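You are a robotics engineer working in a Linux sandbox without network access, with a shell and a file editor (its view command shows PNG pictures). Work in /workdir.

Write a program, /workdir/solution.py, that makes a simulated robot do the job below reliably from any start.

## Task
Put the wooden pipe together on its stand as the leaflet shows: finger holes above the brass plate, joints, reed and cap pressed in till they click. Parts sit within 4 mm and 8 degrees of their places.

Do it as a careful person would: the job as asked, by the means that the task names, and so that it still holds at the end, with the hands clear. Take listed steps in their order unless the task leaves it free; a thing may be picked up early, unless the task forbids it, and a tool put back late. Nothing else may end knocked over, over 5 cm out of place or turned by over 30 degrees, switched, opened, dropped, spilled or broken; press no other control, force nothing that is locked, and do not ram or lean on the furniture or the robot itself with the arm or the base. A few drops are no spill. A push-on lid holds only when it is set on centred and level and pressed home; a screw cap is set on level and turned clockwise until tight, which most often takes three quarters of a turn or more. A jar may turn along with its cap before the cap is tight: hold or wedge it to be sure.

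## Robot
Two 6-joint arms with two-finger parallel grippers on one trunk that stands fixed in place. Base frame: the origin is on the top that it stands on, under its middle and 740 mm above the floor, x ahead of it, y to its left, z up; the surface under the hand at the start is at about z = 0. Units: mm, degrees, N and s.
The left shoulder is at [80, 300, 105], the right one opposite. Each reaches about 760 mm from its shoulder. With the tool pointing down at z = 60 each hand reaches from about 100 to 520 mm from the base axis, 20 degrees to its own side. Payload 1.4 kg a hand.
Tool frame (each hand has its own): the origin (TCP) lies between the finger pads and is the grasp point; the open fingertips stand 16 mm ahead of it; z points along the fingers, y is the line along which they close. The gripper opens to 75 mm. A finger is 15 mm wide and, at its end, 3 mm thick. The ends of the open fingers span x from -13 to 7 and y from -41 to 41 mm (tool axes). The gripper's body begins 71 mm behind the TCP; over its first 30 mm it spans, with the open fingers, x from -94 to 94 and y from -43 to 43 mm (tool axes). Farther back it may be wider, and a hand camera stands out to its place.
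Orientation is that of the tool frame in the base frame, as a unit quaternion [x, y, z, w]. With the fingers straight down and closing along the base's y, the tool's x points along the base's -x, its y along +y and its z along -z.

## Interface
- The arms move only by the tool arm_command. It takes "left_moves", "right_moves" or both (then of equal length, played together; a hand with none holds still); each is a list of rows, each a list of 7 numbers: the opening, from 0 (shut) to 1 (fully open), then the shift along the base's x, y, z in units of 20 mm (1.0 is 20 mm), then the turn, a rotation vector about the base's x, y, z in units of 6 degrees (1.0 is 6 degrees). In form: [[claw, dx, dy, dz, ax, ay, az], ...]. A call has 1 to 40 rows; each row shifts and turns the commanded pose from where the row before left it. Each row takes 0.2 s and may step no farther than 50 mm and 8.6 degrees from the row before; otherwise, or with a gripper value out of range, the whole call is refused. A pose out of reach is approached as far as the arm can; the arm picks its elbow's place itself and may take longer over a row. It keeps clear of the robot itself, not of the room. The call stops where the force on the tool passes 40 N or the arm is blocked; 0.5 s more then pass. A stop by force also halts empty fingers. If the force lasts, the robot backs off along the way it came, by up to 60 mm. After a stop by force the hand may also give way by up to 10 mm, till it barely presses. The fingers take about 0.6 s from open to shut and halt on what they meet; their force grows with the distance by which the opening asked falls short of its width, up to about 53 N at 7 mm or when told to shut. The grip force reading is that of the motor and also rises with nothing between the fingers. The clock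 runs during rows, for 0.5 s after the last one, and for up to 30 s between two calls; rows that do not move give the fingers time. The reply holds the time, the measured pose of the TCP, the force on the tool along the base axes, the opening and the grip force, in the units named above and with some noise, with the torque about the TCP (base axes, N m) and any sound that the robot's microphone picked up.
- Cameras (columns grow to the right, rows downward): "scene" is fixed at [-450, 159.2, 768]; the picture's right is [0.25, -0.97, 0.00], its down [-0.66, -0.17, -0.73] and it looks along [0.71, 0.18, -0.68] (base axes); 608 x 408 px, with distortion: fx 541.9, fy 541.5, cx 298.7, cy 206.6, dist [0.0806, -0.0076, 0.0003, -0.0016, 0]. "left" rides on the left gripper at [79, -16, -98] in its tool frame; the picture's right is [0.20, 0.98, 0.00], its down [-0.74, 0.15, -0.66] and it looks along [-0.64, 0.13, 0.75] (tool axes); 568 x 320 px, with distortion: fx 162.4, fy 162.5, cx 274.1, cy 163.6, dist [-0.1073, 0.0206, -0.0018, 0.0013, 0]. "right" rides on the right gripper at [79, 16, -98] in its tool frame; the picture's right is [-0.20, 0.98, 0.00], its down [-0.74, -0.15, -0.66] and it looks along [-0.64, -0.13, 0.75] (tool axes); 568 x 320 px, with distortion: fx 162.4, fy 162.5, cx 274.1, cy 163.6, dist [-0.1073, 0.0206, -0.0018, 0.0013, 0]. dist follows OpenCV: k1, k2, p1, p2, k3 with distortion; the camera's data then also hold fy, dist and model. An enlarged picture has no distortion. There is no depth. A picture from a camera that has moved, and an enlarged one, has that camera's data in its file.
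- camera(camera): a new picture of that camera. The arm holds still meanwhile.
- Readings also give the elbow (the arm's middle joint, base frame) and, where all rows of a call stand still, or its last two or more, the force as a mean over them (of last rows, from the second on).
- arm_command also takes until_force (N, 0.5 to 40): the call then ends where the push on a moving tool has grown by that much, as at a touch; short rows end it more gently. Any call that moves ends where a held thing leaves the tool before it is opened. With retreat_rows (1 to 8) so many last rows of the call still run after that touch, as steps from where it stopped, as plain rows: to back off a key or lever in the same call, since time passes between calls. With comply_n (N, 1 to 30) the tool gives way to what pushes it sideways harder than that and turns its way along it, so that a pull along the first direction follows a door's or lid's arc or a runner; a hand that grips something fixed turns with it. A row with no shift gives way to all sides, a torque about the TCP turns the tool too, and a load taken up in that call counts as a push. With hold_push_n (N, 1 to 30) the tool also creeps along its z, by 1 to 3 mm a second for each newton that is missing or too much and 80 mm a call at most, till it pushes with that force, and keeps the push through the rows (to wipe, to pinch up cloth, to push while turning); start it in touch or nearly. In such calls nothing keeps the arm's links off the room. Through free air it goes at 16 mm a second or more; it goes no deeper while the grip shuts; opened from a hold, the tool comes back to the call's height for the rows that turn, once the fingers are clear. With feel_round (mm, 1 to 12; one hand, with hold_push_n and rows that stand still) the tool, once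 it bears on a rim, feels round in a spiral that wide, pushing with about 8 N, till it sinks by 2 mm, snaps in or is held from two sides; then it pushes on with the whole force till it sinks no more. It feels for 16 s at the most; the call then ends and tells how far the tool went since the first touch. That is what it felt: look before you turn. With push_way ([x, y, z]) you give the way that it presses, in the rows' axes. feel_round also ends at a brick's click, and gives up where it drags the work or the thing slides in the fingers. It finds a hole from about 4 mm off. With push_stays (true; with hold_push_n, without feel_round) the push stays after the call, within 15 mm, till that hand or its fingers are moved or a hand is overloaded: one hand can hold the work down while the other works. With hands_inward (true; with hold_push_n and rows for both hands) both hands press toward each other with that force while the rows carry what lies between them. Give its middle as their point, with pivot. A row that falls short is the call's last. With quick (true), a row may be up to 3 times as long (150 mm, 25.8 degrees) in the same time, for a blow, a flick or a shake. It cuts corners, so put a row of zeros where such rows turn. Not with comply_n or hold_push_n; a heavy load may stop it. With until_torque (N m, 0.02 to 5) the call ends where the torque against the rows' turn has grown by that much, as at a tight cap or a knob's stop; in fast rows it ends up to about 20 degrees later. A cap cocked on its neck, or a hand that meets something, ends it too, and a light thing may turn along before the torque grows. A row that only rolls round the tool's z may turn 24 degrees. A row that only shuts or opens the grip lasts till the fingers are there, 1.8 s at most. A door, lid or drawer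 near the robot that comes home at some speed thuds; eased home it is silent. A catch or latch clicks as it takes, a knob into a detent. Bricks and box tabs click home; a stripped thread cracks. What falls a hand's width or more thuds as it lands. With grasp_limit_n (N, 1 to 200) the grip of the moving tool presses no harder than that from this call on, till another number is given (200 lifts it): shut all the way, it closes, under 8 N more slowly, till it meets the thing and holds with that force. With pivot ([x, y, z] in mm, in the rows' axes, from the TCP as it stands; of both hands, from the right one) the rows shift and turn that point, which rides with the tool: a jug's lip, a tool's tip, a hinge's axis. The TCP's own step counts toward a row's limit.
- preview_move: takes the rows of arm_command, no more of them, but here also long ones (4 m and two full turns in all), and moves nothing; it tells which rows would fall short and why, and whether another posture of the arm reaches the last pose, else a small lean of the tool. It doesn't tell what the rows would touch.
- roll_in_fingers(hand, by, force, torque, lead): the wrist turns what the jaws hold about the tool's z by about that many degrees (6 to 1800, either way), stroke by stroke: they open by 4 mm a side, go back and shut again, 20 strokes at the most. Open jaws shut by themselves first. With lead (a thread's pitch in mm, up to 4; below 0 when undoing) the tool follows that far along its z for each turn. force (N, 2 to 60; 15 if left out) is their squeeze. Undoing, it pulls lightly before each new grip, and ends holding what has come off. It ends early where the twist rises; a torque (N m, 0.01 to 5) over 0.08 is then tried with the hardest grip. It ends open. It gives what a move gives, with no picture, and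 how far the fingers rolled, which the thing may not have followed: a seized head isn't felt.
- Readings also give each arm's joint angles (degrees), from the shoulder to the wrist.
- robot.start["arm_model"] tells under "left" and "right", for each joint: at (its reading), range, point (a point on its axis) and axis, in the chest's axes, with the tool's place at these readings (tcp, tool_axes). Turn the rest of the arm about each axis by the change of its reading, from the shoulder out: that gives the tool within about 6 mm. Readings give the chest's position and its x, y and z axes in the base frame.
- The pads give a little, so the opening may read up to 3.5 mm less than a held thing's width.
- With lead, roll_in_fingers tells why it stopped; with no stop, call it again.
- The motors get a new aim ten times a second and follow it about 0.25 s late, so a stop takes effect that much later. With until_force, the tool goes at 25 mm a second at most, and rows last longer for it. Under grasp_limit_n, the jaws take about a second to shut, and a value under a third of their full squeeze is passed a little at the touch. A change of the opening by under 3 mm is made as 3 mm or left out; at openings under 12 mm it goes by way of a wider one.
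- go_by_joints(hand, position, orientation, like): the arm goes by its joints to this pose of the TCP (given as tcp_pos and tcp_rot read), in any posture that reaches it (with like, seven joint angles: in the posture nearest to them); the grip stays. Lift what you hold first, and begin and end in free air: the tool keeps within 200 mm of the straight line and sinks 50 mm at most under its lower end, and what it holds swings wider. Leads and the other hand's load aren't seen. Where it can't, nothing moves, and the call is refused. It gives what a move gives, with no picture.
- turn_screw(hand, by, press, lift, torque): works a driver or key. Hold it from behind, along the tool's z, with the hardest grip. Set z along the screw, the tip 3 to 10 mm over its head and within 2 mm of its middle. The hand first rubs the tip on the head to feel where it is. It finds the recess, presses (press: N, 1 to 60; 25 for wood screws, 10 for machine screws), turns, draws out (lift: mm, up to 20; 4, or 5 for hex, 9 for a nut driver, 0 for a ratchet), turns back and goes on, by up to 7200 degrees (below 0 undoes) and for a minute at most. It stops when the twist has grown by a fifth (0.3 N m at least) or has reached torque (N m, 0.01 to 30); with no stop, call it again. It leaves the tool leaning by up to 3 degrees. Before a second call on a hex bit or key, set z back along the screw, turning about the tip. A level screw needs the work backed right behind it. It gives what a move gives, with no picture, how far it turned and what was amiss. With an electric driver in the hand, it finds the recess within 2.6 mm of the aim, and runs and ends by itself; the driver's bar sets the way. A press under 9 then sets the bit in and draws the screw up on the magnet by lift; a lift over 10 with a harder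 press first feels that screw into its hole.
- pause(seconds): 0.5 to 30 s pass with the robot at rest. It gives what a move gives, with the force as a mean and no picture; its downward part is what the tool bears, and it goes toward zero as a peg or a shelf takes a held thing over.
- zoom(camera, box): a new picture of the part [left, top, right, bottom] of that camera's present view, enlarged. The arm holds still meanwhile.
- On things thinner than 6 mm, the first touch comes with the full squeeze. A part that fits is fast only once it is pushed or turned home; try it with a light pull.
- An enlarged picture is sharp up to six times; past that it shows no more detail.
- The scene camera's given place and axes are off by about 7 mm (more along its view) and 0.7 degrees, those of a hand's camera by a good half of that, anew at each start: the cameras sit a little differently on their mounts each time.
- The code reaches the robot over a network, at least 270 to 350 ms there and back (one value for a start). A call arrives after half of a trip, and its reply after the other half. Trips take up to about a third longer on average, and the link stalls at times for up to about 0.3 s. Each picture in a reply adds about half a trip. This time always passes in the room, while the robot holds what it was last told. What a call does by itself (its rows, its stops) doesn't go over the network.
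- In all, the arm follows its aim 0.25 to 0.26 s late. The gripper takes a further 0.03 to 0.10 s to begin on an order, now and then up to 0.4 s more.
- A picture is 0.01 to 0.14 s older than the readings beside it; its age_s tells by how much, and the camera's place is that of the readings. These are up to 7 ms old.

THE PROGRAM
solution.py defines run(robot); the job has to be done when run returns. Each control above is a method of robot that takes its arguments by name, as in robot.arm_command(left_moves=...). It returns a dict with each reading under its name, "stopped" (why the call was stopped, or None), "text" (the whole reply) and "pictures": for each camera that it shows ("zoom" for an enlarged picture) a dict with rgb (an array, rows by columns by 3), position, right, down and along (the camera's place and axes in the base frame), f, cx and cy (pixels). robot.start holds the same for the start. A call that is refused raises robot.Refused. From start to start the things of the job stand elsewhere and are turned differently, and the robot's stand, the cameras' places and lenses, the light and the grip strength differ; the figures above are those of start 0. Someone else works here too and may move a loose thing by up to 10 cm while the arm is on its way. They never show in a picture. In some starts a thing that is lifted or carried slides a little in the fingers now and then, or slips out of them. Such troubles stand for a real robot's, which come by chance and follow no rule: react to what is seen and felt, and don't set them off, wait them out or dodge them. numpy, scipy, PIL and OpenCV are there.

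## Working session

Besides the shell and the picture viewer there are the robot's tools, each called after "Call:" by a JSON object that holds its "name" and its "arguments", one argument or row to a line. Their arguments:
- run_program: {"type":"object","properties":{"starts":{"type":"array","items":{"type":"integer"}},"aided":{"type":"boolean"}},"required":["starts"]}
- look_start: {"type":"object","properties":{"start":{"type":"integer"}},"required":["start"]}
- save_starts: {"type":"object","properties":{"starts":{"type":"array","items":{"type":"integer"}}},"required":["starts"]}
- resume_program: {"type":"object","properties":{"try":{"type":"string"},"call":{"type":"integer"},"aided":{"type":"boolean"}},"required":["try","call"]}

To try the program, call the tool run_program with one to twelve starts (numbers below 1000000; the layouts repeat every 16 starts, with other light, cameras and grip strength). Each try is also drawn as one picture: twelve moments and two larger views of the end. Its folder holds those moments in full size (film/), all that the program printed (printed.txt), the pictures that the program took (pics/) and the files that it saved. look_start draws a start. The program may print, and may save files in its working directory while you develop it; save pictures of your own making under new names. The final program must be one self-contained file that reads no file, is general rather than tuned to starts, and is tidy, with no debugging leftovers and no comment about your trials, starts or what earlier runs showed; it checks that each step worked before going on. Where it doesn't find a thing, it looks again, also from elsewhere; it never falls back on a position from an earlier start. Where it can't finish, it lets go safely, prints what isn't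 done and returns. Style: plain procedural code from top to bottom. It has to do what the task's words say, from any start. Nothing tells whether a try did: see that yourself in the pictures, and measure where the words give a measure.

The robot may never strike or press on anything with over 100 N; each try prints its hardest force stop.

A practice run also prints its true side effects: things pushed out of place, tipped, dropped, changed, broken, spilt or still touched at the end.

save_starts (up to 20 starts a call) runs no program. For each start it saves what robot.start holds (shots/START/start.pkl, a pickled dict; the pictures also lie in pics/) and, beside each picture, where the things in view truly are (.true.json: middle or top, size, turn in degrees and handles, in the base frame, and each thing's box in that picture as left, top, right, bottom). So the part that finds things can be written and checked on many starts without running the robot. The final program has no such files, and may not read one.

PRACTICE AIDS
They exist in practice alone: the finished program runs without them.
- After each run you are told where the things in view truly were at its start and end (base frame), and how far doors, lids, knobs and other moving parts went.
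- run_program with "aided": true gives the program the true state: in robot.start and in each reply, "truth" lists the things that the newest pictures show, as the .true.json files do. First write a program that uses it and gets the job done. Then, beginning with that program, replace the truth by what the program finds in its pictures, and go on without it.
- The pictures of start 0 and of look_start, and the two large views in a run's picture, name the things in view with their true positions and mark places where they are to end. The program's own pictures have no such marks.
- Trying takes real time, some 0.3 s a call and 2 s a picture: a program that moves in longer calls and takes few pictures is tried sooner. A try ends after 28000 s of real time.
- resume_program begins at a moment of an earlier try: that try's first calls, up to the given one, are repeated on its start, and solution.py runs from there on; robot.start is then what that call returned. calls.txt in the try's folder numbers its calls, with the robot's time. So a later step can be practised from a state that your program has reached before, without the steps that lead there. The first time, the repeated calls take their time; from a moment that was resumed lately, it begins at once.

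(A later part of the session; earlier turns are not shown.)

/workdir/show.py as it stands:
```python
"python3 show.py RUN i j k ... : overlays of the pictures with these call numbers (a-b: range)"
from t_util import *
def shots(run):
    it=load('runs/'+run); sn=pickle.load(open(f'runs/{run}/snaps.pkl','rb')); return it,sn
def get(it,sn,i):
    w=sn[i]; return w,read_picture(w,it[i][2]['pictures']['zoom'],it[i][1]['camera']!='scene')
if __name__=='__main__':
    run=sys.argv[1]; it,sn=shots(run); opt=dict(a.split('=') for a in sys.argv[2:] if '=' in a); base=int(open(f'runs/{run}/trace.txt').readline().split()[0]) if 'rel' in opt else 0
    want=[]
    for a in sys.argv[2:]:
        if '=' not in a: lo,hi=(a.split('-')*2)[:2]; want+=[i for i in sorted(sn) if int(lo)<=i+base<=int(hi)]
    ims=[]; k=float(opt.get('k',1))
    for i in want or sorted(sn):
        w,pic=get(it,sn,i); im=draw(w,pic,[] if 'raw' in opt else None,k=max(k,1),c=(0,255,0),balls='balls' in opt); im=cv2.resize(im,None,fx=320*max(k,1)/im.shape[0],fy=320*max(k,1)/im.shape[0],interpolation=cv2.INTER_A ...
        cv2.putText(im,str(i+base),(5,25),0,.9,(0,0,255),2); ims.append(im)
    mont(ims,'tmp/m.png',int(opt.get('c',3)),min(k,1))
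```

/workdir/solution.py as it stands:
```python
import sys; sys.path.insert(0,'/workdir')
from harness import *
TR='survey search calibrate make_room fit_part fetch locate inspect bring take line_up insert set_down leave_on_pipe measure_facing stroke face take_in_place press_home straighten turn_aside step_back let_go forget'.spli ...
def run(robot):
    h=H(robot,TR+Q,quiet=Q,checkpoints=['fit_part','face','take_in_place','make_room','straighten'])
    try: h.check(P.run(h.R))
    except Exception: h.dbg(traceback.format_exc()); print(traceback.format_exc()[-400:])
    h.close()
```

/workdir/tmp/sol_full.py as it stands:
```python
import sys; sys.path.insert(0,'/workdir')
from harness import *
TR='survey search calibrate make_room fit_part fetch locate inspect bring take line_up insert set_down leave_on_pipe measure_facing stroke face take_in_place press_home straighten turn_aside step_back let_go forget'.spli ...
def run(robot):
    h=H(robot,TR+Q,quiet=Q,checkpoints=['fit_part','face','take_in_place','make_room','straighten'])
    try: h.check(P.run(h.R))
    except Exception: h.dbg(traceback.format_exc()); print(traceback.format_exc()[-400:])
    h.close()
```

```bash
cd /workdir && cp -r src tmp/src_019 && cp tmp/sol_full.py solution.py && python3 -c "import pipe" && df -h . | tail -1 && du -sh runs
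```

```text
/dev/vda        252G  6.7G   75G   9% /
4.7G	runs
```

Call:
{"name": "run_program", "arguments": {
  "starts": [24,25,26,27,34,35,36,37,39,44,45,46],
  "aided": true
}}

```text
start 24: the program ran to its end; ended at 1126 s after 769 calls; force stops 0; side effects: none; picture: runs/019_start24/film.png
truly, at the start (base frame, mm): pipe stand middle [299.0, -243.0, 34.0], turned 28.0 degrees; pipe bell middle [201.0, -113.0, 32.0], turned -172.0 degrees; wide ferrule middle [148.0, -184.0, 6.0], turned 116.0 degrees; narrow ferrule middle [355.0, -99.0, 6.0], turned -47.0 degrees; thick pipe joint middle [197.0, -354.0, 15.0], turned 101.0 degrees; slim pipe joint middle [379.0, -453.0, 61.0], turned -78.0 degrees; cane reed middle [422.0, -493.0, 33.0], turned -43.0 degrees; reed cap middle [313.0, -575.0, 12.0], turned 156.0 degrees; joint rack middle [379.0, -453.0, 12.0], turned -43.0 degrees; leaflet middle [560.0, -63.0, 133.0], turned -44.0 degrees
truly, at the end (base frame, mm): pipe stand middle [395.0, -237.0, 34.0], turned 27.0 degrees; pipe bell middle [394.0, -237.0, 56.0], turned 59.0 degrees; wide ferrule middle [394.0, -237.0, 82.0], turned -109.0 degrees; narrow ferrule middle [394.0, -238.0, 172.0], turned -62.0 degrees; thick pipe joint middle [394.0, -237.0, 125.0], turned 27.0 degrees; slim pipe joint middle [394.0, -238.0, 215.0], turned 28.0 degrees; reed cap middle [394.0, -239.0, 283.0], turned -132.0 degrees; joint rack middle [380.0, -453.0, 12.0], turned -42.0 degrees; leaflet middle [560.0, -63.0, 133.0], turned -44.0 degrees
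The pipe is together.

start 25: the program ran to its end; ended at 758 s after 382 calls; force stops 0; side effects: none; picture: runs/019_start25/film.png
truly, at the start (base frame, mm): pipe stand middle [277.0, -254.0, 34.0], turned 155.0 degrees; pipe bell middle [202.0, -112.0, 32.0], turned -83.0 degrees; wide ferrule middle [137.0, -226.0, 6.0], turned 33.0 degrees; narrow ferrule middle [76.0, -82.0, 6.0], turned -136.0 degrees; thick pipe joint middle [336.0, -591.0, 15.0], turned -140.0 degrees; slim pipe joint middle [496.0, -382.0, 61.0], turned -110.0 degrees; cane reed middle [511.0, -438.0, 33.0], turned -75.0 degrees; reed cap middle [19.0, -128.0, 12.0], turned -39.0 degrees; joint rack middle [496.0, -382.0, 12.0], turned -75.0 degrees; leaflet middle [500.0, -123.0, 133.0], turned -47.0 degrees
truly, at the end (base frame, mm): pipe stand middle [308.0, -248.0, 34.0], turned 154.0 degrees; pipe bell middle [307.0, -248.0, 56.0], turned -129.0 degrees; wide ferrule middle [127.0, -301.0, 6.0], turned 32.0 degrees; thick pipe joint middle [336.0, -591.0, 15.0], turned -140.0 degrees; slim pipe joint middle [496.0, -382.0, 61.0], turned -110.0 degrees; cane reed middle [511.0, -438.0, 33.0], turned -75.0 degrees; reed cap middle [19.0, -128.0, 12.0], turned -39.0 degrees; joint rack middle [496.0, -382.0, 12.0], turned -75.0 degrees; leaflet middle [500.0, -123.0, 133.0], turned -47.0 degrees
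Not done: wide ferrule, thick joint, narrow ferrule, slim joint, reed, cap.

start 26: the program ran to its end; ended at 1257 s after 833 calls; force stops 0; side effects: none; picture: runs/019_start26/film.png
truly, at the start (base frame, mm): pipe stand middle [416.0, -286.0, 34.0], turned 42.0 degrees; pipe bell middle [217.0, -183.0, 32.0], turned -12.0 degrees; wide ferrule middle [86.0, -117.0, 6.0], turned 56.0 degrees; narrow ferrule middle [208.0, -341.0, 6.0], turned -37.0 degrees; thick pipe joint middle [465.0, -659.0, 15.0], turned -20.0 degrees; slim pipe joint middle [497.0, -456.0, 61.0], turned -72.0 degrees; cane reed middle [543.0, -491.0, 33.0], turned -37.0 degrees; reed cap middle [362.0, -466.0, 12.0], turned -137.0 degrees; joint rack middle [497.0, -456.0, 12.0], turned -37.0 degrees; leaflet middle [534.0, -92.0, 133.0], turned -47.0 degrees
truly, at the end (base frame, mm): pipe stand middle [417.0, -286.0, 34.0], turned 42.0 degrees; pipe bell middle [416.0, -285.0, 56.0], turned -24.0 degrees; wide ferrule middle [416.0, -285.0, 82.0], turned -108.0 degrees; narrow ferrule middle [415.0, -285.0, 172.0], turned 39.0 degrees; thick pipe joint middle [416.0, -285.0, 125.0], turned 44.0 degrees; slim pipe joint middle [416.0, -285.0, 215.0], turned 46.0 degrees; cane reed middle [416.0, -286.0, 277.0], turned 43.0 degrees; reed cap middle [416.0, -286.0, 283.0], turned -149.0 degrees; leaflet middle [534.0, -92.0, 133.0], turned -47.0 degrees
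The slim joint slipped out of the fingers.
The pipe is together.

start 27: the program ran to its end; ended at 988 s after 663 calls; force stops 0; side effects: none; picture: runs/019_start27/film.png
truly, at the start (base frame, mm): pipe stand middle [312.0, -284.0, 34.0], turned -49.0 degrees; pipe bell middle [260.0, -458.0, 32.0], turned -112.0 degrees; wide ferrule middle [155.0, -102.0, 6.0], turned -134.0 degrees; narrow ferrule middle [188.0, -312.0, 6.0], turned 113.0 degrees; thick pipe joint middle [606.0, -427.0, 15.0], turned 114.0 degrees; slim pipe joint middle [448.0, -529.0, 61.0], turned -87.0 degrees; cane reed middle [484.0, -574.0, 33.0], turned -52.0 degrees; reed cap middle [349.0, -546.0, 12.0], turned 132.0 degrees; joint rack middle [448.0, -529.0, 12.0], turned -52.0 degrees; leaflet middle [449.0, -70.0, 133.0], turned -60.0 degrees
truly, at the end (base frame, mm): pipe stand middle [312.0, -284.0, 34.0], turned -49.0 degrees; pipe bell middle [312.0, -284.0, 56.0], turned 8.0 degrees; wide ferrule middle [313.0, -284.0, 82.0], turned -115.0 degrees; narrow ferrule middle [312.0, -283.0, 172.0], turned 53.0 degrees; thick pipe joint middle [312.0, -283.0, 125.0], turned -47.0 degrees; slim pipe joint middle [312.0, -283.0, 215.0], turned -47.0 degrees; reed cap middle [312.0, -283.0, 283.0], turned -147.0 degrees; joint rack middle [447.0, -528.0, 12.0], turned -52.0 degrees; leaflet middle [449.0, -70.0, 133.0], turned -60.0 degrees
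The pipe is together.

start 34: the program ran to its end; ended at 37 s after 8 calls; force stops 0; side effects: none; picture: runs/019_start34/film.png
truly, at the start (base frame, mm): pipe stand middle [388.0, 554.0, 34.0], turned 116.0 degrees; pipe bell middle [550.0, 459.0, 32.0], turned -20.0 degrees; wide ferrule middle [571.0, 596.0, 6.0], turned -138.0 degrees; narrow ferrule middle [312.0, 202.0, 6.0], turned -99.0 degrees; thick pipe joint middle [290.0, 420.0, 15.0], turned -110.0 degrees; slim pipe joint middle [135.0, 110.0, 61.0], turned -179.0 degrees; reed cap middle [223.0, 392.0, 12.0], turned -126.0 degrees; leaflet middle [453.0, 61.0, 133.0], turned -124.0 degrees; joint rack middle [135.0, 110.0, 12.0], turned -144.0 degrees
truly, at the end (base frame, mm): pipe stand middle [388.0, 554.0, 34.0], turned 116.0 degrees; pipe bell middle [550.0, 459.0, 32.0], turned -20.0 degrees; wide ferrule middle [571.0, 596.0, 6.0], turned -138.0 degrees; narrow ferrule middle [312.0, 202.0, 6.0], turned -99.0 degrees; thick pipe joint middle [290.0, 420.0, 15.0], turned -110.0 degrees; slim pipe joint middle [135.0, 110.0, 61.0], turned -179.0 degrees; cane reed middle [88.0, 76.0, 33.0], turned -144.0 degrees; reed cap middle [223.0, 392.0, 12.0], turned -126.0 degrees; leaflet middle [453.0, 61.0, 133.0], turned -124.0 degrees; joint rack middle [135.0, 110.0, 12.0], turned -144.0 degrees
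Not done: bell, wide ferrule, thick joint, narrow ferrule, slim joint, reed, cap.

start 35: the program ran to its end; ended at 1383 s after 916 calls; force stops 0; side effects: none; picture: runs/019_start35/film.png
truly, at the start (base frame, mm): pipe stand middle [228.0, -342.0, 34.0], turned 116.0 degrees; pipe bell middle [317.0, -223.0, 32.0], turned 18.0 degrees; wide ferrule middle [65.0, -137.0, 6.0], turned -154.0 degrees; narrow ferrule middle [71.0, 48.0, 6.0], turned -19.0 degrees; thick pipe joint middle [372.0, -577.0, 15.0], turned -137.0 degrees; slim pipe joint middle [448.0, -406.0, 61.0], turned -43.0 degrees; cane reed middle [506.0, -414.0, 33.0], turned -8.0 degrees; reed cap middle [204.0, -181.0, 12.0], turned 30.0 degrees; leaflet middle [415.0, -14.0, 133.0], turned -34.0 degrees; joint rack middle [448.0, -406.0, 12.0], turned -8.0 degrees
truly, at the end (base frame, mm): pipe stand middle [259.0, -366.0, 34.0], turned 116.0 degrees; pipe bell middle [258.0, -366.0, 56.0], turned -35.0 degrees; wide ferrule middle [259.0, -365.0, 82.0], turned 50.0 degrees; narrow ferrule middle [258.0, -366.0, 172.0], turned -143.0 degrees; thick pipe joint middle [258.0, -366.0, 125.0], turned 116.0 degrees; slim pipe joint middle [259.0, -367.0, 215.0], turned 115.0 degrees; reed cap middle [259.0, -367.0, 283.0], turned 171.0 degrees; leaflet middle [415.0, -14.0, 133.0], turned -34.0 degrees; joint rack middle [448.0, -406.0, 12.0], turned -8.0 degrees
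The pipe is together.

start 36: the program ran to its end; ended at 1080 s after 715 calls; force stops 0; side effects: none; picture: runs/019_start36/film.png
truly, at the start (base frame, mm): pipe stand middle [260.0, 452.0, 34.0], turned -48.0 degrees; pipe bell middle [394.0, 618.0, 32.0], turned -116.0 degrees; wide ferrule middle [495.0, 403.0, 6.0], turned 13.0 degrees; narrow ferrule middle [391.0, 466.0, 6.0], turned 112.0 degrees; thick pipe joint middle [302.0, 248.0, 15.0], turned 131.0 degrees; slim pipe joint middle [156.0, 201.0, 61.0], turned -134.0 degrees; cane reed middle [147.0, 144.0, 33.0], turned -99.0 degrees; reed cap middle [423.0, 351.0, 12.0], turned 85.0 degrees; joint rack middle [156.0, 201.0, 12.0], turned -99.0 degrees; leaflet middle [540.0, 73.0, 133.0], turned -125.0 degrees
truly, at the end (base frame, mm): pipe stand middle [261.0, 452.0, 34.0], turned -48.0 degrees; pipe bell middle [262.0, 453.0, 56.0], turned 6.0 degrees; wide ferrule middle [262.0, 453.0, 82.0], turned 169.0 degrees; narrow ferrule middle [262.0, 454.0, 172.0], turned -155.0 degrees; thick pipe joint middle [262.0, 453.0, 125.0], turned 21.0 degrees; slim pipe joint middle [262.0, 453.0, 215.0], turned 21.0 degrees; cane reed middle [235.0, 13.0, 5.0], turned -28.0 degrees; reed cap middle [423.0, 351.0, 12.0], turned 85.0 degrees; joint rack middle [154.0, 201.0, 12.0], turned -100.0 degrees; leaflet middle [540.0, 73.0, 133.0], turned -125.0 degrees
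The bell slipped out of the fingers.
The reed slipped out of the fingers.
Not done: reed, cap.

start 37: the program ran to its end; ended at 1146 s after 734 calls; force stops 0; side effects: none; picture: runs/019_start37/film.png
truly, at the start (base frame, mm): pipe stand middle [222.0, -395.0, 34.0], turned 1.0 degrees; pipe bell middle [367.0, -245.0, 32.0], turned -37.0 degrees; wide ferrule middle [16.0, -134.0, 6.0], turned 84.0 degrees; narrow ferrule middle [260.0, -251.0, 6.0], turned 77.0 degrees; thick pipe joint middle [463.0, -549.0, 15.0], turned 77.0 degrees; slim pipe joint middle [526.0, -494.0, 61.0], turned -77.0 degrees; cane reed middle [569.0, -533.0, 33.0], turned -42.0 degrees; reed cap middle [415.0, -319.0, 12.0], turned 160.0 degrees; joint rack middle [526.0, -494.0, 12.0], turned -42.0 degrees; leaflet middle [499.0, -82.0, 133.0], turned -61.0 degrees
truly, at the end (base frame, mm): pipe stand middle [256.0, -417.0, 34.0], turned 1.0 degrees; pipe bell middle [255.0, -417.0, 56.0], turned 68.0 degrees; wide ferrule middle [255.0, -417.0, 82.0], turned 30.0 degrees; narrow ferrule middle [255.0, -418.0, 172.0], turned -31.0 degrees; thick pipe joint middle [255.0, -417.0, 125.0], turned 1.0 degrees; slim pipe joint middle [255.0, -417.0, 215.0], turned -1.0 degrees; cane reed middle [255.0, -417.0, 277.0], turned 1.0 degrees; reed cap middle [255.0, -417.0, 283.0], turned 120.0 degrees; leaflet middle [499.0, -82.0, 133.0], turned -61.0 degrees
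The pipe is together.

start 39: the program ran to its end; ended at 1152 s after 785 calls; force stops 0; side effects: none; picture: runs/019_start39/film.png
truly, at the start (base frame, mm): pipe stand middle [344.0, -194.0, 34.0], turned 119.0 degrees; pipe bell middle [287.0, -377.0, 32.0], turned -31.0 degrees; wide ferrule middle [134.0, -80.0, 6.0], turned -75.0 degrees; narrow ferrule middle [341.0, -525.0, 6.0], turned -126.0 degrees; thick pipe joint middle [189.0, -473.0, 15.0], turned 93.0 degrees; slim pipe joint middle [490.0, -494.0, 61.0], turned -93.0 degrees; cane reed middle [521.0, -543.0, 33.0], turned -58.0 degrees; reed cap middle [218.0, -261.0, 12.0], turned -92.0 degrees; joint rack middle [490.0, -494.0, 12.0], turned -58.0 degrees; leaflet middle [515.0, -68.0, 133.0], turned -46.0 degrees
truly, at the end (base frame, mm): pipe stand middle [344.0, -194.0, 34.0], turned 119.0 degrees; pipe bell middle [344.0, -194.0, 56.0], turned -16.0 degrees; wide ferrule middle [344.0, -195.0, 82.0], turned -115.0 degrees; narrow ferrule middle [344.0, -195.0, 172.0], turned -60.0 degrees; thick pipe joint middle [344.0, -195.0, 125.0], turned 118.0 degrees; slim pipe joint middle [344.0, -195.0, 215.0], turned 119.0 degrees; reed cap middle [344.0, -196.0, 283.0], turned -168.0 degrees; joint rack middle [498.0, -478.0, 12.0], turned -60.0 degrees; leaflet middle [515.0, -68.0, 133.0], turned -46.0 degrees
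The pipe is together.

start 44: the program ran to its end; ended at 1099 s after 734 calls; force stops 0; side effects: none; picture: runs/019_start44/film.png
truly, at the start (base frame, mm): pipe stand middle [302.0, 512.0, 34.0], turned 35.0 degrees; pipe bell middle [543.0, 454.0, 32.0], turned -10.0 degrees; wide ferrule middle [211.0, 362.0, 6.0], turned -91.0 degrees; narrow ferrule middle [218.0, 439.0, 6.0], turned -131.0 degrees; thick pipe joint middle [331.0, 294.0, 15.0], turned 117.0 degrees; slim pipe joint middle [202.0, 89.0, 61.0], turned -140.0 degrees; cane reed middle [186.0, 33.0, 33.0], turned -105.0 degrees; reed cap middle [64.0, 138.0, 12.0], turned -115.0 degrees; joint rack middle [202.0, 89.0, 12.0], turned -105.0 degrees
truly, at the end (base frame, mm): pipe stand middle [302.0, 512.0, 34.0], turned 35.0 degrees; pipe bell middle [301.0, 512.0, 56.0], turned 137.0 degrees; wide ferrule middle [301.0, 512.0, 82.0], turned 126.0 degrees; narrow ferrule middle [300.0, 511.0, 172.0], turned -72.0 degrees; thick pipe joint middle [301.0, 511.0, 125.0], turned 35.0 degrees; slim pipe joint middle [301.0, 511.0, 215.0], turned 37.0 degrees; cane reed middle [302.0, 511.0, 277.0], turned 34.0 degrees; reed cap middle [303.0, 511.0, 283.0], turned -160.0 degrees; leaflet middle [592.0, 162.0, 133.0], turned -149.0 degrees; joint rack middle [202.0, 91.0, 12.0], turned -105.0 degrees
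The pipe is together.

start 45: the program ran to its end; ended at 1037 s after 700 calls; force stops 0; side effects: none; picture: runs/019_start45/film.png
truly, at the start (base frame, mm): pipe stand middle [239.0, -344.0, 34.0], turned -33.0 degrees; pipe bell middle [148.0, -59.0, 32.0], turned 134.0 degrees; wide ferrule middle [172.0, -143.0, 6.0], turned 162.0 degrees; narrow ferrule middle [132.0, -419.0, 6.0], turned 96.0 degrees; thick pipe joint middle [395.0, -313.0, 15.0], turned -12.0 degrees; slim pipe joint middle [531.0, -512.0, 61.0], turned -90.0 degrees; cane reed middle [564.0, -560.0, 33.0], turned -55.0 degrees; reed cap middle [386.0, -612.0, 12.0], turned 38.0 degrees; leaflet middle [470.0, -91.0, 133.0], turned -54.0 degrees; joint rack middle [531.0, -512.0, 12.0], turned -55.0 degrees
truly, at the end (base frame, mm): pipe stand middle [275.0, -355.0, 34.0], turned -34.0 degrees; pipe bell middle [275.0, -355.0, 56.0], turned 154.0 degrees; wide ferrule middle [275.0, -356.0, 82.0], turned -148.0 degrees; narrow ferrule middle [275.0, -356.0, 172.0], turned 105.0 degrees; thick pipe joint middle [275.0, -355.0, 125.0], turned -34.0 degrees; slim pipe joint middle [275.0, -355.0, 215.0], turned -36.0 degrees; reed cap middle [275.0, -355.0, 283.0], turned 155.0 degrees; leaflet middle [470.0, -91.0, 133.0], turned -54.0 degrees; joint rack middle [532.0, -512.0, 12.0], turned -54.0 degrees
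The pipe is together.

start 46: the program ran to its end; ended at 944 s after 614 calls; force stops 0; side effects: none; picture: runs/019_start46/film.png
truly, at the start (base frame, mm): pipe stand middle [277.0, -123.0, 34.0], turned 94.0 degrees; pipe bell middle [94.0, -68.0, 32.0], turned -125.0 degrees; wide ferrule middle [251.0, -316.0, 6.0], turned -153.0 degrees; narrow ferrule middle [141.0, -241.0, 6.0], turned 40.0 degrees; thick pipe joint middle [371.0, -267.0, 15.0], turned 102.0 degrees; slim pipe joint middle [266.0, -487.0, 61.0], turned -96.0 degrees; cane reed middle [295.0, -537.0, 33.0], turned -61.0 degrees; reed cap middle [194.0, -222.0, 12.0], turned 139.0 degrees; joint rack middle [266.0, -487.0, 12.0], turned -61.0 degrees; leaflet middle [476.0, -16.0, 133.0], turned -46.0 degrees
truly, at the end (base frame, mm): pipe stand middle [277.0, -123.0, 34.0], turned 94.0 degrees; pipe bell middle [278.0, -123.0, 56.0], turned 114.0 degrees; wide ferrule middle [278.0, -123.0, 82.0], turned 78.0 degrees; narrow ferrule middle [278.0, -124.0, 172.0], turned 107.0 degrees; thick pipe joint middle [278.0, -123.0, 125.0], turned 56.0 degrees; slim pipe joint middle [278.0, -124.0, 215.0], turned 56.0 degrees; cane reed middle [424.0, -371.0, 5.0], turned -133.0 degrees; reed cap middle [194.0, -222.0, 12.0], turned 139.0 degrees; joint rack middle [267.0, -487.0, 12.0], turned -61.0 degrees; leaflet middle [476.0, -16.0, 133.0], turned -46.0 degrees
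The narrow ferrule slipped out of the fingers.
The reed slipped out of the fingers.
Not done: reed, cap.
```

```bash
cd /workdir; sed 's/  */ /g' runs/019_start34/trace.txt | cut -c1-170 | head -70; cat runs/019_start34/calls.txt | cut -c1-200 | head -20
```

```text
 1 0.0 seek leaflet 1.39 0.58 0.38 0.60 1.00 T[-162.1 -373.5 0.0]
 1 0.0 seek rack 0.85 0.46 0.17 0.30 1.00 T[241.3 545.1 0.0]
 1 0.0 seek stand 1.82 0.84 0.59 0.57 1.00 T[372.0 564.0 0.0]
 1 0.0 seek bell 0.82 0.43 0.13 0.37 1.00 T[606.5 77.9 0.0]
 1 0.0 survey([-45.7 110.2 0.0])
 2 4.7 search([leaflet,stand],[-45.7 110.2 0.0],250,20)
 2 4.7 -> True
 2 4.7 calibrate()
 2 4.7 go_look([370.4 568.2 34.5],260,fn) -> False
 2 4.7 go_look([370.4 568.2 34.5],260,fn) -> False
 2 4.7 go_look([370.4 568.2 34.5],260,fn) -> False
 2 4.7 go_look([370.4 568.2 34.5],260,fn) -> False
 2 4.7 go_look([370.4 568.2 34.5],260,fn) -> False
 2 4.7 go_look([370.4 568.2 34.5],260,fn) -> False
 2 4.7 go_look([370.4 568.2 34.5],260,fn) -> False
 2 4.7 go_look([370.4 568.2 34.5],260,fn) -> False
 2 4.7 go_look([370.4 568.2 34.5],260,fn) -> False
 2 4.7 go_look([370.4 568.2 34.5],260,fn) -> False
 2 4.7 go_look([370.4 568.2 34.5],260,fn) -> False
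 2 4.7 go_look([370.4 568.2 34.5],260,fn) -> False
 2 4.7 -> False
 3 4.7 seek leaflet 1.39 0.60 0.38 0.57 1.00 T[-165.9 -402.5 0.0]
 3 4.7 seek rack 0.85 0.46 0.18 0.31 1.00 T[241.3 544.3 0.0]
 3 4.7 seek stand 1.83 0.83 0.59 0.60 1.00 T[371.2 564.3 0.0]
 3 4.7 seek bell 0.82 0.42 0.13 0.38 1.00 T[601.0 94.2 0.0]
 3 4.7 search([leaflet,stand],[-48.0 98.4 0.0],250,20)
 3 4.7 -> True
 3 4.7 calibrate()
 3 4.7 go_look([369.3 568.8 34.5],260,fn) -> False
 3 4.7 go_look([369.3 568.8 34.5],260,fn) -> False
 3 4.7 go_look([369.3 568.8 34.5],260,fn) -> False
 3 4.7 go_look([369.3 568.8 34.5],260,fn) -> False
 3 4.7 go_look([369.3 568.8 34.5],260,fn) -> False
 3 4.7 go_look([369.3 568.8 34.5],260,fn) -> False
 3 4.7 go_look([369.3 568.8 34.5],260,fn) -> False
 3 4.7 go_look([369.3 568.8 34.5],260,fn) -> False
 3 4.7 go_look([369.3 568.8 34.5],260,fn) -> False
 3 4.7 go_look([369.3 568.8 34.5],260,fn) -> False
 3 4.7 go_look([369.3 568.8 34.5],260,fn) -> False
 3 4.7 go_look([369.3 568.8 34.5],260,fn) -> False
 3 4.7 -> False
 4 4.7 seek leaflet 1.37 0.58 0.38 0.58 1.00 T[-168.4 -418.5 0.0]
 4 4.7 seek rack 1.17 0.52 0.33 0.45 1.00 T[295.1 663.3 0.0]
 4 4.7 seek stand 1.87 0.83 0.59 0.65 1.00 T[371.2 563.1 0.0]
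 4 4.7 seek bell 0.76 0.40 0.11 0.36 1.00 T[604.2 82.5 0.0]
 4 4.7 search([leaflet,stand],[-48.6 93.8 0.0],250,20)
 4 4.7 -> True
 4 4.7 calibrate()
 4 4.7 go_look([369.3 567.5 34.5],260,fn) -> False
 4 4.7 go_look([369.3 567.5 34.5],260,fn) -> False
 4 4.7 go_look([369.3 567.5 34.5],260,fn) -> False
 4 4.7 go_look([369.3 567.5 34.5],260,fn) -> False
 4 4.7 go_look([369.3 567.5 34.5],260,fn) -> False
 4 4.7 go_look([369.3 567.5 34.5],260,fn) -> False
 4 4.7 go_look([369.3 567.5 34.5],260,fn) -> False
 4 4.7 go_look([369.3 567.5 34.5],260,fn) -> False
 4 4.7 go_look([369.3 567.5 34.5],260,fn) -> False
 4 4.7 go_look([369.3 567.5 34.5],260,fn) -> False
 4 4.7 go_look([369.3 567.5 34.5],260,fn) -> False
 4 4.7 go_look([369.3 567.5 34.5],260,fn) -> False
 4 4.7 -> False
 5 4.7 seek leaflet 1.38 0.57 0.39 0.60 1.00 T[-162.5 -375.9 0.0]
 5 4.7 seek rack 0.85 0.32 0.15 0.54 1.00 T[236.7 502.1 0.0]
 5 4.7 seek stand 1.82 0.80 0.59 0.61 1.00 T[371.1 566.3 0.0]
 5 4.7 seek bell 0.81 0.42 0.12 0.39 1.00 T[599.0 101.6 0.0]
 5 4.7 search([leaflet,stand],[-46.6 110.5 0.0],250,20)
 5 4.7 -> True
 5 4.7 calibrate()
 5 4.7 go_look([369.3 570.4 34.5],260,fn) -> False
 5 4.7 go_look([369.3 570.4 34.5],260,fn) -> False
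1 0.2 s zoom
2 4.7 s arm_command
3 7.1 s zoom
4 12.4 s zoom
5 18.1 s zoom
6 25.7 s zoom
7 31.2 s preview_move
8 36.7 s arm_command
```

```bash
cd /workdir && awk '/fit_part\(wide/{p=1} p' runs/019_start25/trace.txt | grep -v "recheck\|go_look\|observe" | sed 's/  */ /g' | cut -c1-150 | head -120
```

```text
 288 554.2 fit_part(wide ferrule)
 288 554.2 fetch(wide ferrule)
 288 554.2 locate(wide ferrule)
 288 554.2 inspect(wide ferrule)
 290 558.9 travel([ 36.2 -29.0 144.8 50.6 -18.0 15.1]) -> True
 293 564.0 travel([ 33.8 -32.5 139.4 63.9 -7.4 -43.8]) -> True
 296 566.8 travel([ 29.2 -23.5 137.1 65.4 -11.2 -35.3]) -> True
 297 566.8 -> False
 297 566.8 forget(wide ferrule)
 297 566.8 search({..},[ 143.9 -233.5 -0.2],240,14)
 299 571.5 travel([ 42.1 -16.2 106.7 82.7 -8.3 -97.5]) -> True
 300 571.5 seek wide ferrule 1.90 0.73 0.69 0.68 1.00 T[ 133.9 -308.5 0.0]
 302 578.1 travel([-34.5 -7.6 105.1 79.4 -6.2 -57.1]) -> True
 303 578.1 seek thick joint 1.47 0.82 0.61 0.06 1.00 T[ 311.5 -556.1 15.9]
 305 583.1 travel([ 4.5 -0.0 78.5 78.2 -5.4 -73.7]) -> True
 306 583.1 seek thick joint 0.48 0.33 0.15 0.00 0.82 T[ 417.9 -338.8 15.9]
 308 598.0 travel([134.5 -24.7 118.2 71.1 -6.2 -57.9]) -> True
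 313 613.9 travel([-102.8 -27.8 115.1 78.1 -12.5 -97.8]) -> True
 314 613.9 seek thick joint 0.50 0.35 0.09 0.08 0.80 T[ 274.5 -667.9 15.9]
 316 621.6 travel([ 18.5 6.8 92.4 82.2 -2.8 -112.9]) -> True
 319 629.7 travel([ 73.4 13.1 83.7 81.9 2.5 100.3]) -> True
 320 629.7 seek thick joint 0.49 0.24 0.19 0.08 0.99 T[ 85.0 -176.0 15.9]
 322 636.0 travel([ 3.9 16.3 81.3 81.2 -7.9 -62.1]) -> True
 323 636.0 seek thick joint 0.42 0.29 0.13 0.00 0.83 T[ 416.3 -338.3 15.9]
 325 640.0 travel([ 21.4 23.2 47.6 81.3 6.0 -47.6]) -> True
 328 649.6 travel([-137.7 2.1 94.0 81.3 -7.6 -105.5]) -> True
 331 658.6 travel([ 20.8 6.7 82.0 68.9 -30.0 22.1]) -> True
 334 665.4 travel([ -1.8 -1.4 86.9 81.6 16.0 105.8]) -> True
 335 665.4 seek thick joint 1.47 0.78 0.46 0.33 1.00 T[ 311.4 -555.9 15.9]
 335 665.4 -> True
 335 665.4 inspect(wide ferrule)
 337 671.0 travel([ 30.7 -23.7 138.9 80.1 26.2 52.6]) -> True
 340 678.0 travel([-22.2 -24.1 138.1 67.9 -6.2 -35.8]) -> True
 343 681.1 travel([-12.2 -29.8 135.3 74.8 -2.7 -31.2]) -> True
 344 681.1 -> False
 344 681.1 forget(wide ferrule)
 344 681.1 search({..},[ 134.1 -308.8 0.0],360,14)
 346 685.1 travel([-11.0 -14.8 108.6 78.7 -5.3 25.8]) -> True
 347 685.1 seek wide ferrule 0.47 0.13 0.08 0.37 0.90 T[ 117.6 -465.4 0.0]
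 349 689.2 travel([ 28.6 -22.8 113.8 82.3 -6.7 40.5]) -> True
 350 689.2 seek wide ferrule 0.68 0.18 0.19 0.44 1.00 T[ 85.3 -219.9 0.0]
 352 698.9 travel([-133.0 -19.8 108.7 82.0 0.8 85.4]) -> True
 353 698.9 seek wide ferrule 0.56 0.19 0.16 0.31 1.00 T[ 81.3 -400.5 0.0]
 355 709.8 travel([103.8 -34.4 116.6 80.0 15.0 108.2]) -> True
 356 709.8 seek wide ferrule 0.73 0.31 0.17 0.35 1.00 T[ 7.6 -45.1 0.0]
 358 719.4 travel([-86.7 -18.9 115.7 81.8 2.7 108.1]) -> True
 359 719.4 seek wide ferrule 1.75 0.72 0.62 0.59 1.00 T[ 134.4 -309.5 0.0]
 359 719.4 -> True
 359 719.4 inspect(wide ferrule)
 361 729.0 travel([ 8.7 -26.4 132.1 79.8 18.5 38.3]) -> True
 364 734.3 travel([-14.6 -34.9 138.1 70.5 1.1 -36.1]) -> True
 367 736.8 travel([-17.5 -36.5 136.3 70.9 -6.0 -34.6]) -> True
 368 736.8 -> False
 368 736.8 forget(wide ferrule)
 368 736.8 search({..},[ 133.8 -309.0 -0.1],480,14)
 370 740.1 travel([ -4.7 -15.4 103.8 79.6 -6.6 -66.2]) -> True
 371 740.1 seek wide ferrule 1.79 0.68 0.67 0.63 1.00 T[ 134.4 -308.2 0.0]
 371 740.1 -> True
 371 740.1 inspect(wide ferrule)
 373 746.4 travel([ 4.2 -33.6 137.6 74.5 -2.3 25.0]) -> True
 376 751.8 travel([-20.5 -36.3 139.0 70.3 -11.4 -44.5]) -> True
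 379 755.2 travel([ -8.9 -42.3 137.4 68.2 6.5 -28.6]) -> True
 380 755.2 -> False
 380 755.2 forget(wide ferrule)
 380 755.2 -> False
 380 755.2 -> False
 380 755.2 step_back()
 382 758.3 travel([-14.2 -11.2 126.7 59.0 26.2 -21.8]) -> True
 382 758.3 CHECKPOINT 382 
 382 758.3 END cpu 122
```

```bash
cd /workdir && export OMP_NUM_THREADS=1; python3 show.py 019_start34 0-1 c=1 k=2; cat t_moved.py | head -30; python3 t_moved.py 019 | cut -c1-400
```

```text
"python3 t_moved.py 013 : things that jumped away from the hand"
from t_util import *
import glob
for run in sorted(glob.glob('runs/%s_*'%sys.argv[1]),key=lambda r:int(r.split('start')[1])):
    it=pickle.load(open(run+'/log.pkl','rb')); last={}; out=[]; h=[k for n,a,r,t in it if n=='arm_command' for k in a if k.endswith('_moves')][0][:-6]; tcp=[]
    for i,(n,a,r,t) in enumerate(it):
        if h+'_tcp_pos' in r: tcp.append((i,np.array(r[h+'_tcp_pos']),r[h+'_width']))
        if 'left the tool' in r['text'] or 'thud' in r['text']: out.append('%d DROP'%i)
        for x in r.get('truth') or []:
            nm=NAMES[x['name']]; c=np.array(x['centre'])
            if nm in last and np.linalg.norm(c-last[nm][1])>8:
                near=min(np.linalg.norm(p-last[nm][1]) for j,p,wd in tcp if j>=last[nm][0]-3 or j==tcp[-1][0])
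                if near>65: out.append('%d-%d %s %s (hand %.0f)'%(last[nm][0],i,nm,(c-last[nm][1]).astype(int),near))
            last[nm]=(i,c)
    print(run[5:],'; '.join(out))
019_start24 28-29 stand [ 96   6   0] (hand 156)
019_start25 292-293 wide ferrule [ -8 -59   0] (hand 78); 293-294 wide ferrule [ -2 -16   0] (hand 99)
019_start26 445 DROP
019_start27 
019_start34 
019_start35 
019_start36 87 DROP; 647 DROP
019_start37 
019_start39 765-766 slim joint [-8 -1  1] (hand 67)
019_start44 
019_start45 
019_start46 297 DROP; 549 DROP; 549-550 reed [ -2 -24 -23] (hand 237)
```

View /workdir/tmp/m.png

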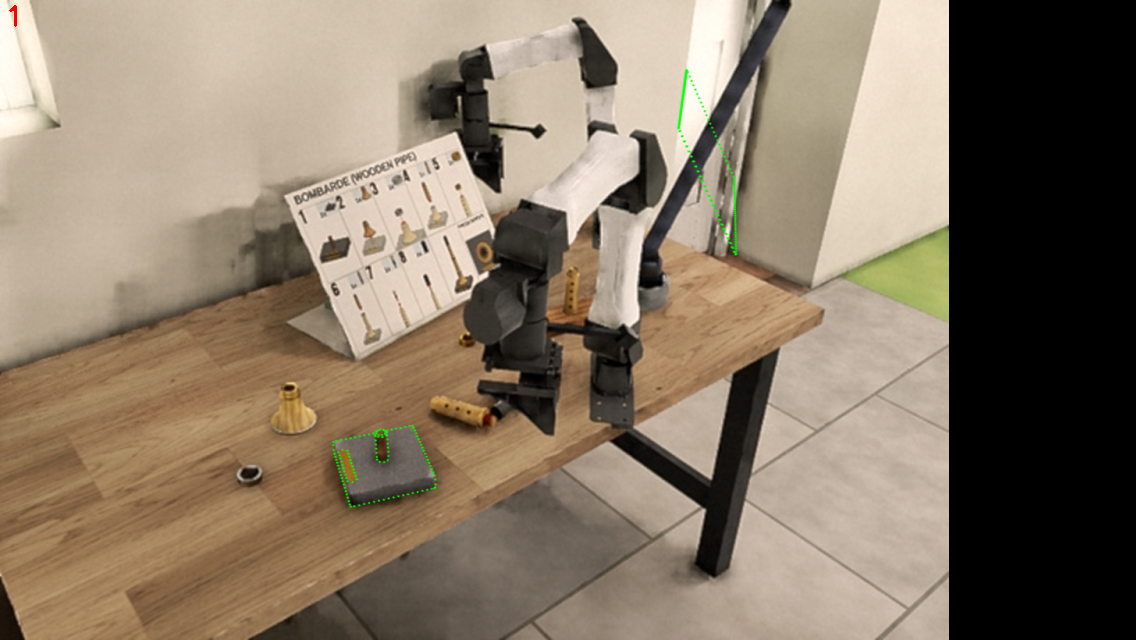

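```bash
cd /workdir && export OMP_NUM_THREADS=1; python3 show.py 019_start25 290-300 336-344 c=4 k=1; grep -n "recheck" runs/019_start25/trace.txt | awk '$2>=288' | sed 's/  */ /g' | cut -c1-120 | head -20; ls shots
```

```text
357: 288 554.2 recheck bell hand 1.27 1.27 366 surprise 0.67 [ 0.1 -0.3 -0.6 -0.1 0.0 -0.0]
368: 291 558.9 recheck wide ferrule hand 1.54 1.53 322 surprise 0.62 [ 0.0 0.2 -0.0 -0.0 0.0 -0.0]
371: 294 564.0 recheck wide ferrule hand FAIL 0.02 0.04 362
374: 297 566.8 recheck wide ferrule hand FAIL 0.02 0.03 372
425: 338 671.0 recheck wide ferrule hand 1.65 1.65 245 surprise 2.83 [-0.3 -0.4 0.0 -0.2 0.0 0.0]
428: 341 678.0 recheck wide ferrule hand FAIL 0.16 0.51 143
431: 344 681.1 recheck wide ferrule hand FAIL 0 0 None
459: 362 729.0 recheck wide ferrule hand 1.51 1.51 218 surprise 2.66 [-0.7 0.6 -0.1 -0.1 0.2 0.0]
462: 365 734.3 recheck wide ferrule hand FAIL 0 0 None
465: 368 736.8 recheck wide ferrule hand FAIL 0 0 None
477: 374 746.4 recheck wide ferrule hand 1.50 1.50 102 surprise 0.82 [-0.0 0.2 -0.0 -0.2 0.1 0.0]
480: 377 751.8 recheck wide ferrule hand FAIL 0.21 0 89
483: 380 755.2 recheck wide ferrule hand FAIL 0 0 None
0
1
10
11
12
13
14
15
2
3
4
5
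6
7
8
9
```

View /workdir/tmp/m.png

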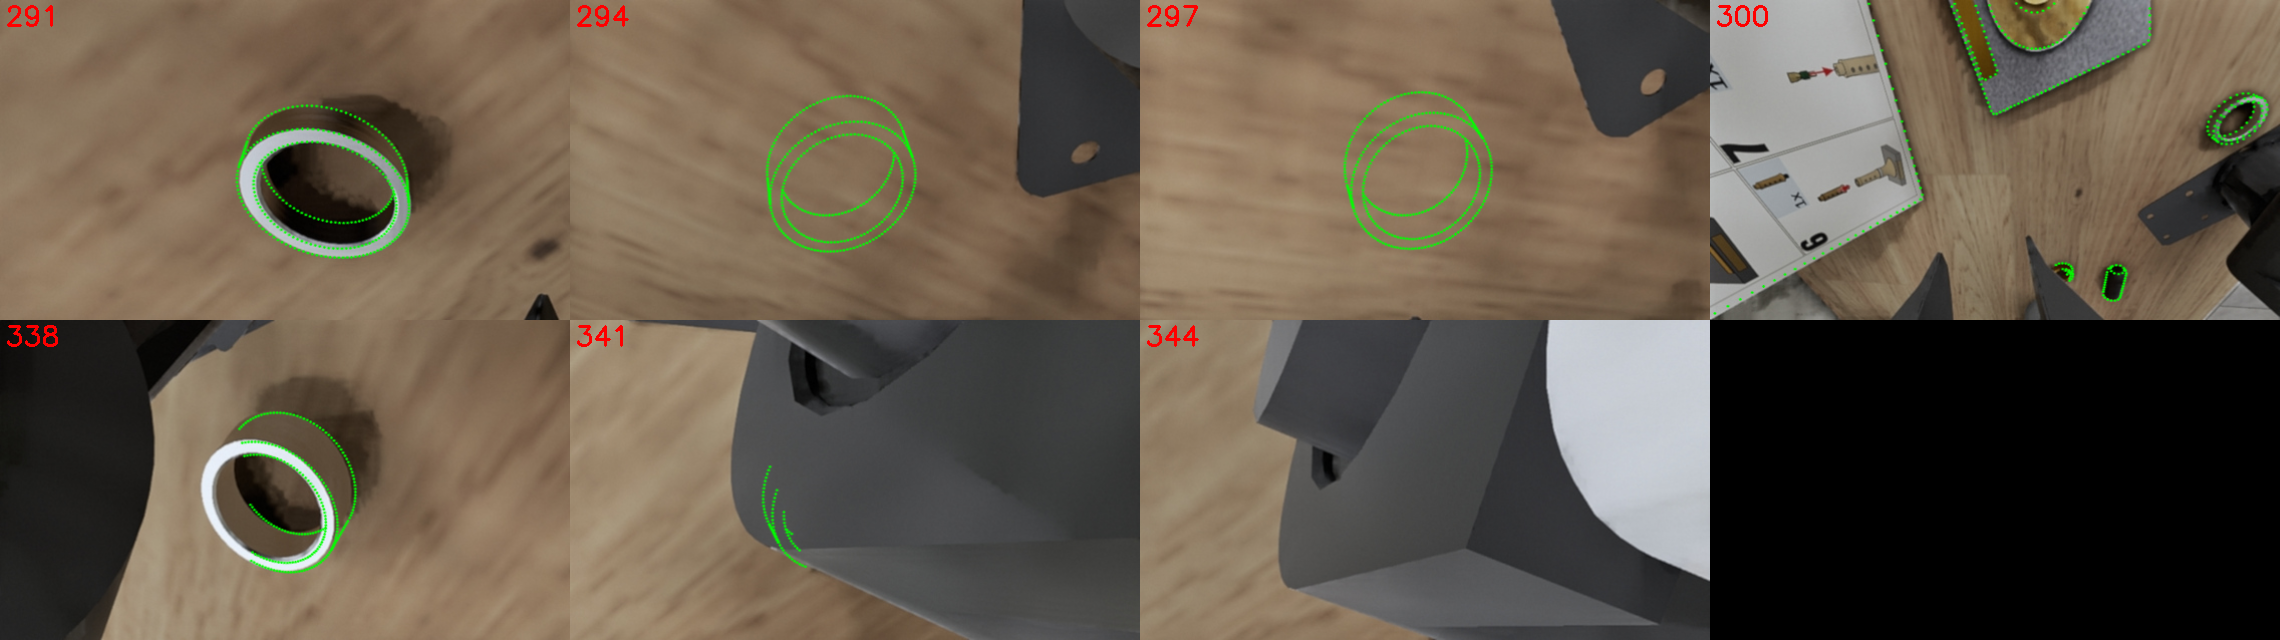

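```bash
cd /workdir && for s in 36 46; do echo "=== $s"; awk '/fit_part\(reed/{p=1} p' runs/019_start$s/trace.txt | grep -v "go_look\|observe\|travel" | sed 's/  */ /g' | cut -c1-150 | awk '/left the tool/{p=1} p' | head -60; done
```

```text
=== 36
 647 987.3 TEXT stopped in row 6 (left hand): the held thing left the tool; the commanded pose is now the measured one
 650 990.5 recheck reed hand FAIL 0.07 0.09 182
 653 994.3 recheck reed hand FAIL 0.05 0.06 173
 656 997.1 recheck reed hand FAIL 0.05 0.09 172
 656 997.1 -> False
 656 997.1 forget(reed)
 656 997.1 locate(rack)
 656 997.1 inspect(rack)
 659 1000.2 recheck rack hand 1.62 1.64 142 surprise 0.44 [-0.0 -0.0 0.0 -0.0 -0.0 -0.0]
 662 1003.6 recheck rack hand 1.26 1.27 168 surprise 0.83 [-0.0 -0.0 -0.0 0.0 0.0 -0.0]
 662 1003.6 -> True
 662 1003.6 -> True
 662 1003.6 search({..},[310.0 138.3 11.0],480,14)
 665 1008.0 seek reed 1.55 0.78 0.30 0.67 1.00 T[242.8 28.9 4.8]
 665 1008.0 -> True
 665 1008.0 inspect(reed)
 668 1012.4 recheck reed hand 0.89 0.90 209 surprise 5.88 [-2.0 -0.6 -0.0 -0.1 0.0 1.1]
 671 1016.1 recheck reed hand 0.88 0.88 196 surprise 8.75 [ 1.2 0.9 0.3 0.0 -0.0 0.1]
 671 1016.1 twins reed 2.81 2.86 2.90 2.83 3.15 2.93
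 671 1016.1 -> True
 671 1016.1 -> True
 671 1016.1 plan reed -inf pick -inf put -inf spin 149.94 az 5 tilt 0.00 roll 0 h 21 feasible 4 10
 671 1016.1 relay -inf None
 671 1016.1 locate(reed)
 671 1016.1 inspect(reed)
 674 1020.7 recheck reed hand 0.98 0.97 235 surprise 2.15 [ 0.5 -0.1 -0.1 0.0 0.1 0.2]
 677 1024.0 recheck reed hand 1.07 1.08 225 surprise 2.40 [ 0.1 0.3 0.1 -0.0 0.0 0.1]
 677 1024.0 twins reed 3.03 2.83 2.73 2.76 2.83 2.91
 677 1024.0 -> True
 677 1024.0 -> True
 677 1024.0 plan reed -inf pick -inf put -inf spin 150.04 az 5 tilt 0.00 roll 0 h 21 feasible 4 10
 677 1024.0 relay -inf None
 677 1024.0 locate(reed)
 677 1024.0 inspect(reed)
 680 1029.2 recheck reed hand 0.97 0.97 232 surprise 0.64 [ 0.1 -0.0 -0.1 -0.0 0.0 0.0]
 683 1032.3 recheck reed hand 1.16 1.17 210 surprise 1.26 [ 0.0 -0.1 -0.0 -0.0 0.0 0.0]
 683 1032.3 twins reed 3.10 2.98 2.86 2.98 2.94 3.01
 683 1032.3 -> True
 683 1032.3 -> True
 683 1032.3 plan reed -inf pick -inf put -inf spin 150.04 az 5 tilt 0.00 roll 0 h 21 feasible 4 10
 683 1032.3 relay -inf None
 683 1032.3 locate(reed)
 683 1032.3 inspect(reed)
 686 1037.3 recheck reed hand 1.03 1.04 233 surprise 1.16 [-0.1 -0.0 0.1 0.0 0.0 -0.1]
 689 1041.0 recheck reed hand 1.07 1.06 225 surprise 1.34 [ 0.0 -0.1 -0.0 -0.0 0.0 0.1]
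 689 1041.0 twins reed 3.07 2.94 2.80 2.90 2.83 2.85
 689 1041.0 -> True
 689 1041.0 -> True
 689 1041.0 plan reed -inf pick -inf put -inf spin 150.07 az 5 tilt 0.00 roll 0 h 21 feasible 4 10
 689 1041.0 relay -inf None
 689 1041.0 locate(reed)
 689 1041.0 inspect(reed)
 692 1045.6 recheck reed hand 0.96 0.98 232 surprise 2.29 [ 0.1 -0.0 -0.1 -0.0 0.0 -0.1]
 695 1048.7 recheck reed hand 1.14 1.11 225 surprise 0.57 [ 0.0 -0.0 -0.0 -0.0 0.0 0.0]
 695 1048.7 twins reed 3.04 2.85 2.75 2.83 2.83 2.85
 695 1048.7 -> True
 695 1048.7 -> True
 695 1048.7 plan reed -inf pick -inf put -inf spin 150.09 az 5 tilt 0.00 roll 0 h 21 feasible 4 10
 695 1048.7 relay -inf None
 695 1048.7 locate(reed)
=== 46
 549 850.6 TEXT stopped in row 14 (right hand): the held thing left the tool; the commanded pose is now the measured one
 549 850.6 forget(reed)
 549 850.6 locate(reed)
 549 850.6 locate(rack)
 549 850.6 inspect(rack)
 552 853.7 recheck rack hand 1.15 1.17 161 surprise 3.35 [ 0.3 0.0 -0.1 0.0 -0.1 0.1]
 555 857.3 recheck rack hand 1.47 1.46 116 surprise 4.78 [ 0.1 0.0 0.1 0.1 -0.1 -0.0]
 555 857.3 -> True
 555 857.3 -> True
 555 857.3 search({..},[ 404.5 -271.7 -21.3],120,14)
 558 863.2 seek reed 1.86 0.93 0.61 0.46 1.00 T[ 401.9 -353.6 4.8]
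 558 863.2 -> True
 558 863.2 inspect(reed)
 561 867.4 recheck reed hand 1.26 1.28 184 surprise 4.31 [-0.3 0.6 -0.2 -0.0 0.0 0.6]
 564 870.9 recheck reed hand 1.37 1.42 190 surprise 6.46 [ 0.3 -0.5 -0.2 -0.1 -0.0 -0.4]
 564 870.9 twins reed 3.82 3.17 3.11 2.93 2.82 3.13
 564 870.9 -> True
 564 870.9 -> True
 564 870.9 plan reed -inf pick -inf put -inf spin -89.93 az 5 tilt 0.00 roll 0 h 21 feasible 0 15
 564 870.9 relay -inf None
 564 870.9 locate(reed)
 564 870.9 inspect(reed)
 567 875.7 recheck reed hand 1.26 1.25 174 surprise 3.87 [-0.2 -0.2 0.1 -0.1 0.0 0.0]
 570 879.1 recheck reed hand 1.38 1.40 161 surprise 3.41 [-0.0 0.0 -0.1 -0.0 0.0 -0.2]
 570 879.1 twins reed 3.79 3.14 3.01 2.92 2.84 3.25
 570 879.1 -> True
 570 879.1 -> True
 570 879.1 plan reed -inf pick -inf put -inf spin -89.85 az 5 tilt 0.00 roll 0 h 21 feasible 0 15
 570 879.1 relay -inf None
 570 879.1 locate(reed)
 570 879.1 inspect(reed)
 573 885.5 recheck reed hand 1.27 1.26 198 surprise 2.67 [-0.1 -0.1 0.1 -0.0 0.1 -0.0]
 576 888.8 recheck reed hand 1.34 1.41 168 surprise 1.67 [ 0.0 0.0 -0.0 -0.1 0.0 -0.1]
 576 888.8 twins reed 3.82 3.08 2.88 2.89 2.84 3.09
 576 888.8 -> True
 576 888.8 -> True
 576 888.8 plan reed -inf pick -inf put -inf spin -89.73 az 5 tilt 0.00 roll 0 h 21 feasible 0 15
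 576 888.8 relay -inf None
 576 888.8 locate(reed)
 576 888.8 inspect(reed)
 579 893.7 recheck reed hand 1.26 1.22 193 surprise 2.46 [ 0.0 0.0 -0.0 -0.0 0.0 0.0]
 582 897.3 recheck reed hand 1.40 1.44 170 surprise 0.73 [-0.0 0.0 0.0 -0.0 0.0 -0.0]
 582 897.3 twins reed 3.73 2.92 2.87 3.00 2.75 2.97
 582 897.3 -> True
 582 897.3 -> True
 582 897.3 plan reed -inf pick -inf put -inf spin -89.62 az 5 tilt 0.00 roll 0 h 21 feasible 0 15
 582 897.3 relay -inf None
 582 897.3 locate(reed)
 582 897.3 inspect(reed)
 585 903.0 recheck reed hand 1.21 1.19 190 surprise 2.58 [-0.0 -0.0 0.0 -0.0 0.0 0.0]
 588 906.4 recheck reed hand 1.39 1.42 174 surprise 2.51 [-0.0 0.1 0.0 -0.0 0.0 -0.0]
 588 906.4 twins reed 3.66 3.09 2.97 2.95 2.75 3.03
 588 906.4 -> True
 588 906.4 -> True
 588 906.4 plan reed -inf pick -inf put -inf spin -89.54 az 5 tilt 0.00 roll 0 h 21 feasible 0 15
 588 906.4 relay -inf None
 588 906.4 locate(reed)
 588 906.4 inspect(reed)
 591 911.2 recheck reed hand 1.24 1.21 196 surprise 2.94 [ 0.0 0.0 -0.0 -0.0 0.0 0.1]
 594 914.5 recheck reed hand 1.31 1.36 185 surprise 1.35 [-0.0 0.0 0.0 -0.0 -0.0 -0.0]
```

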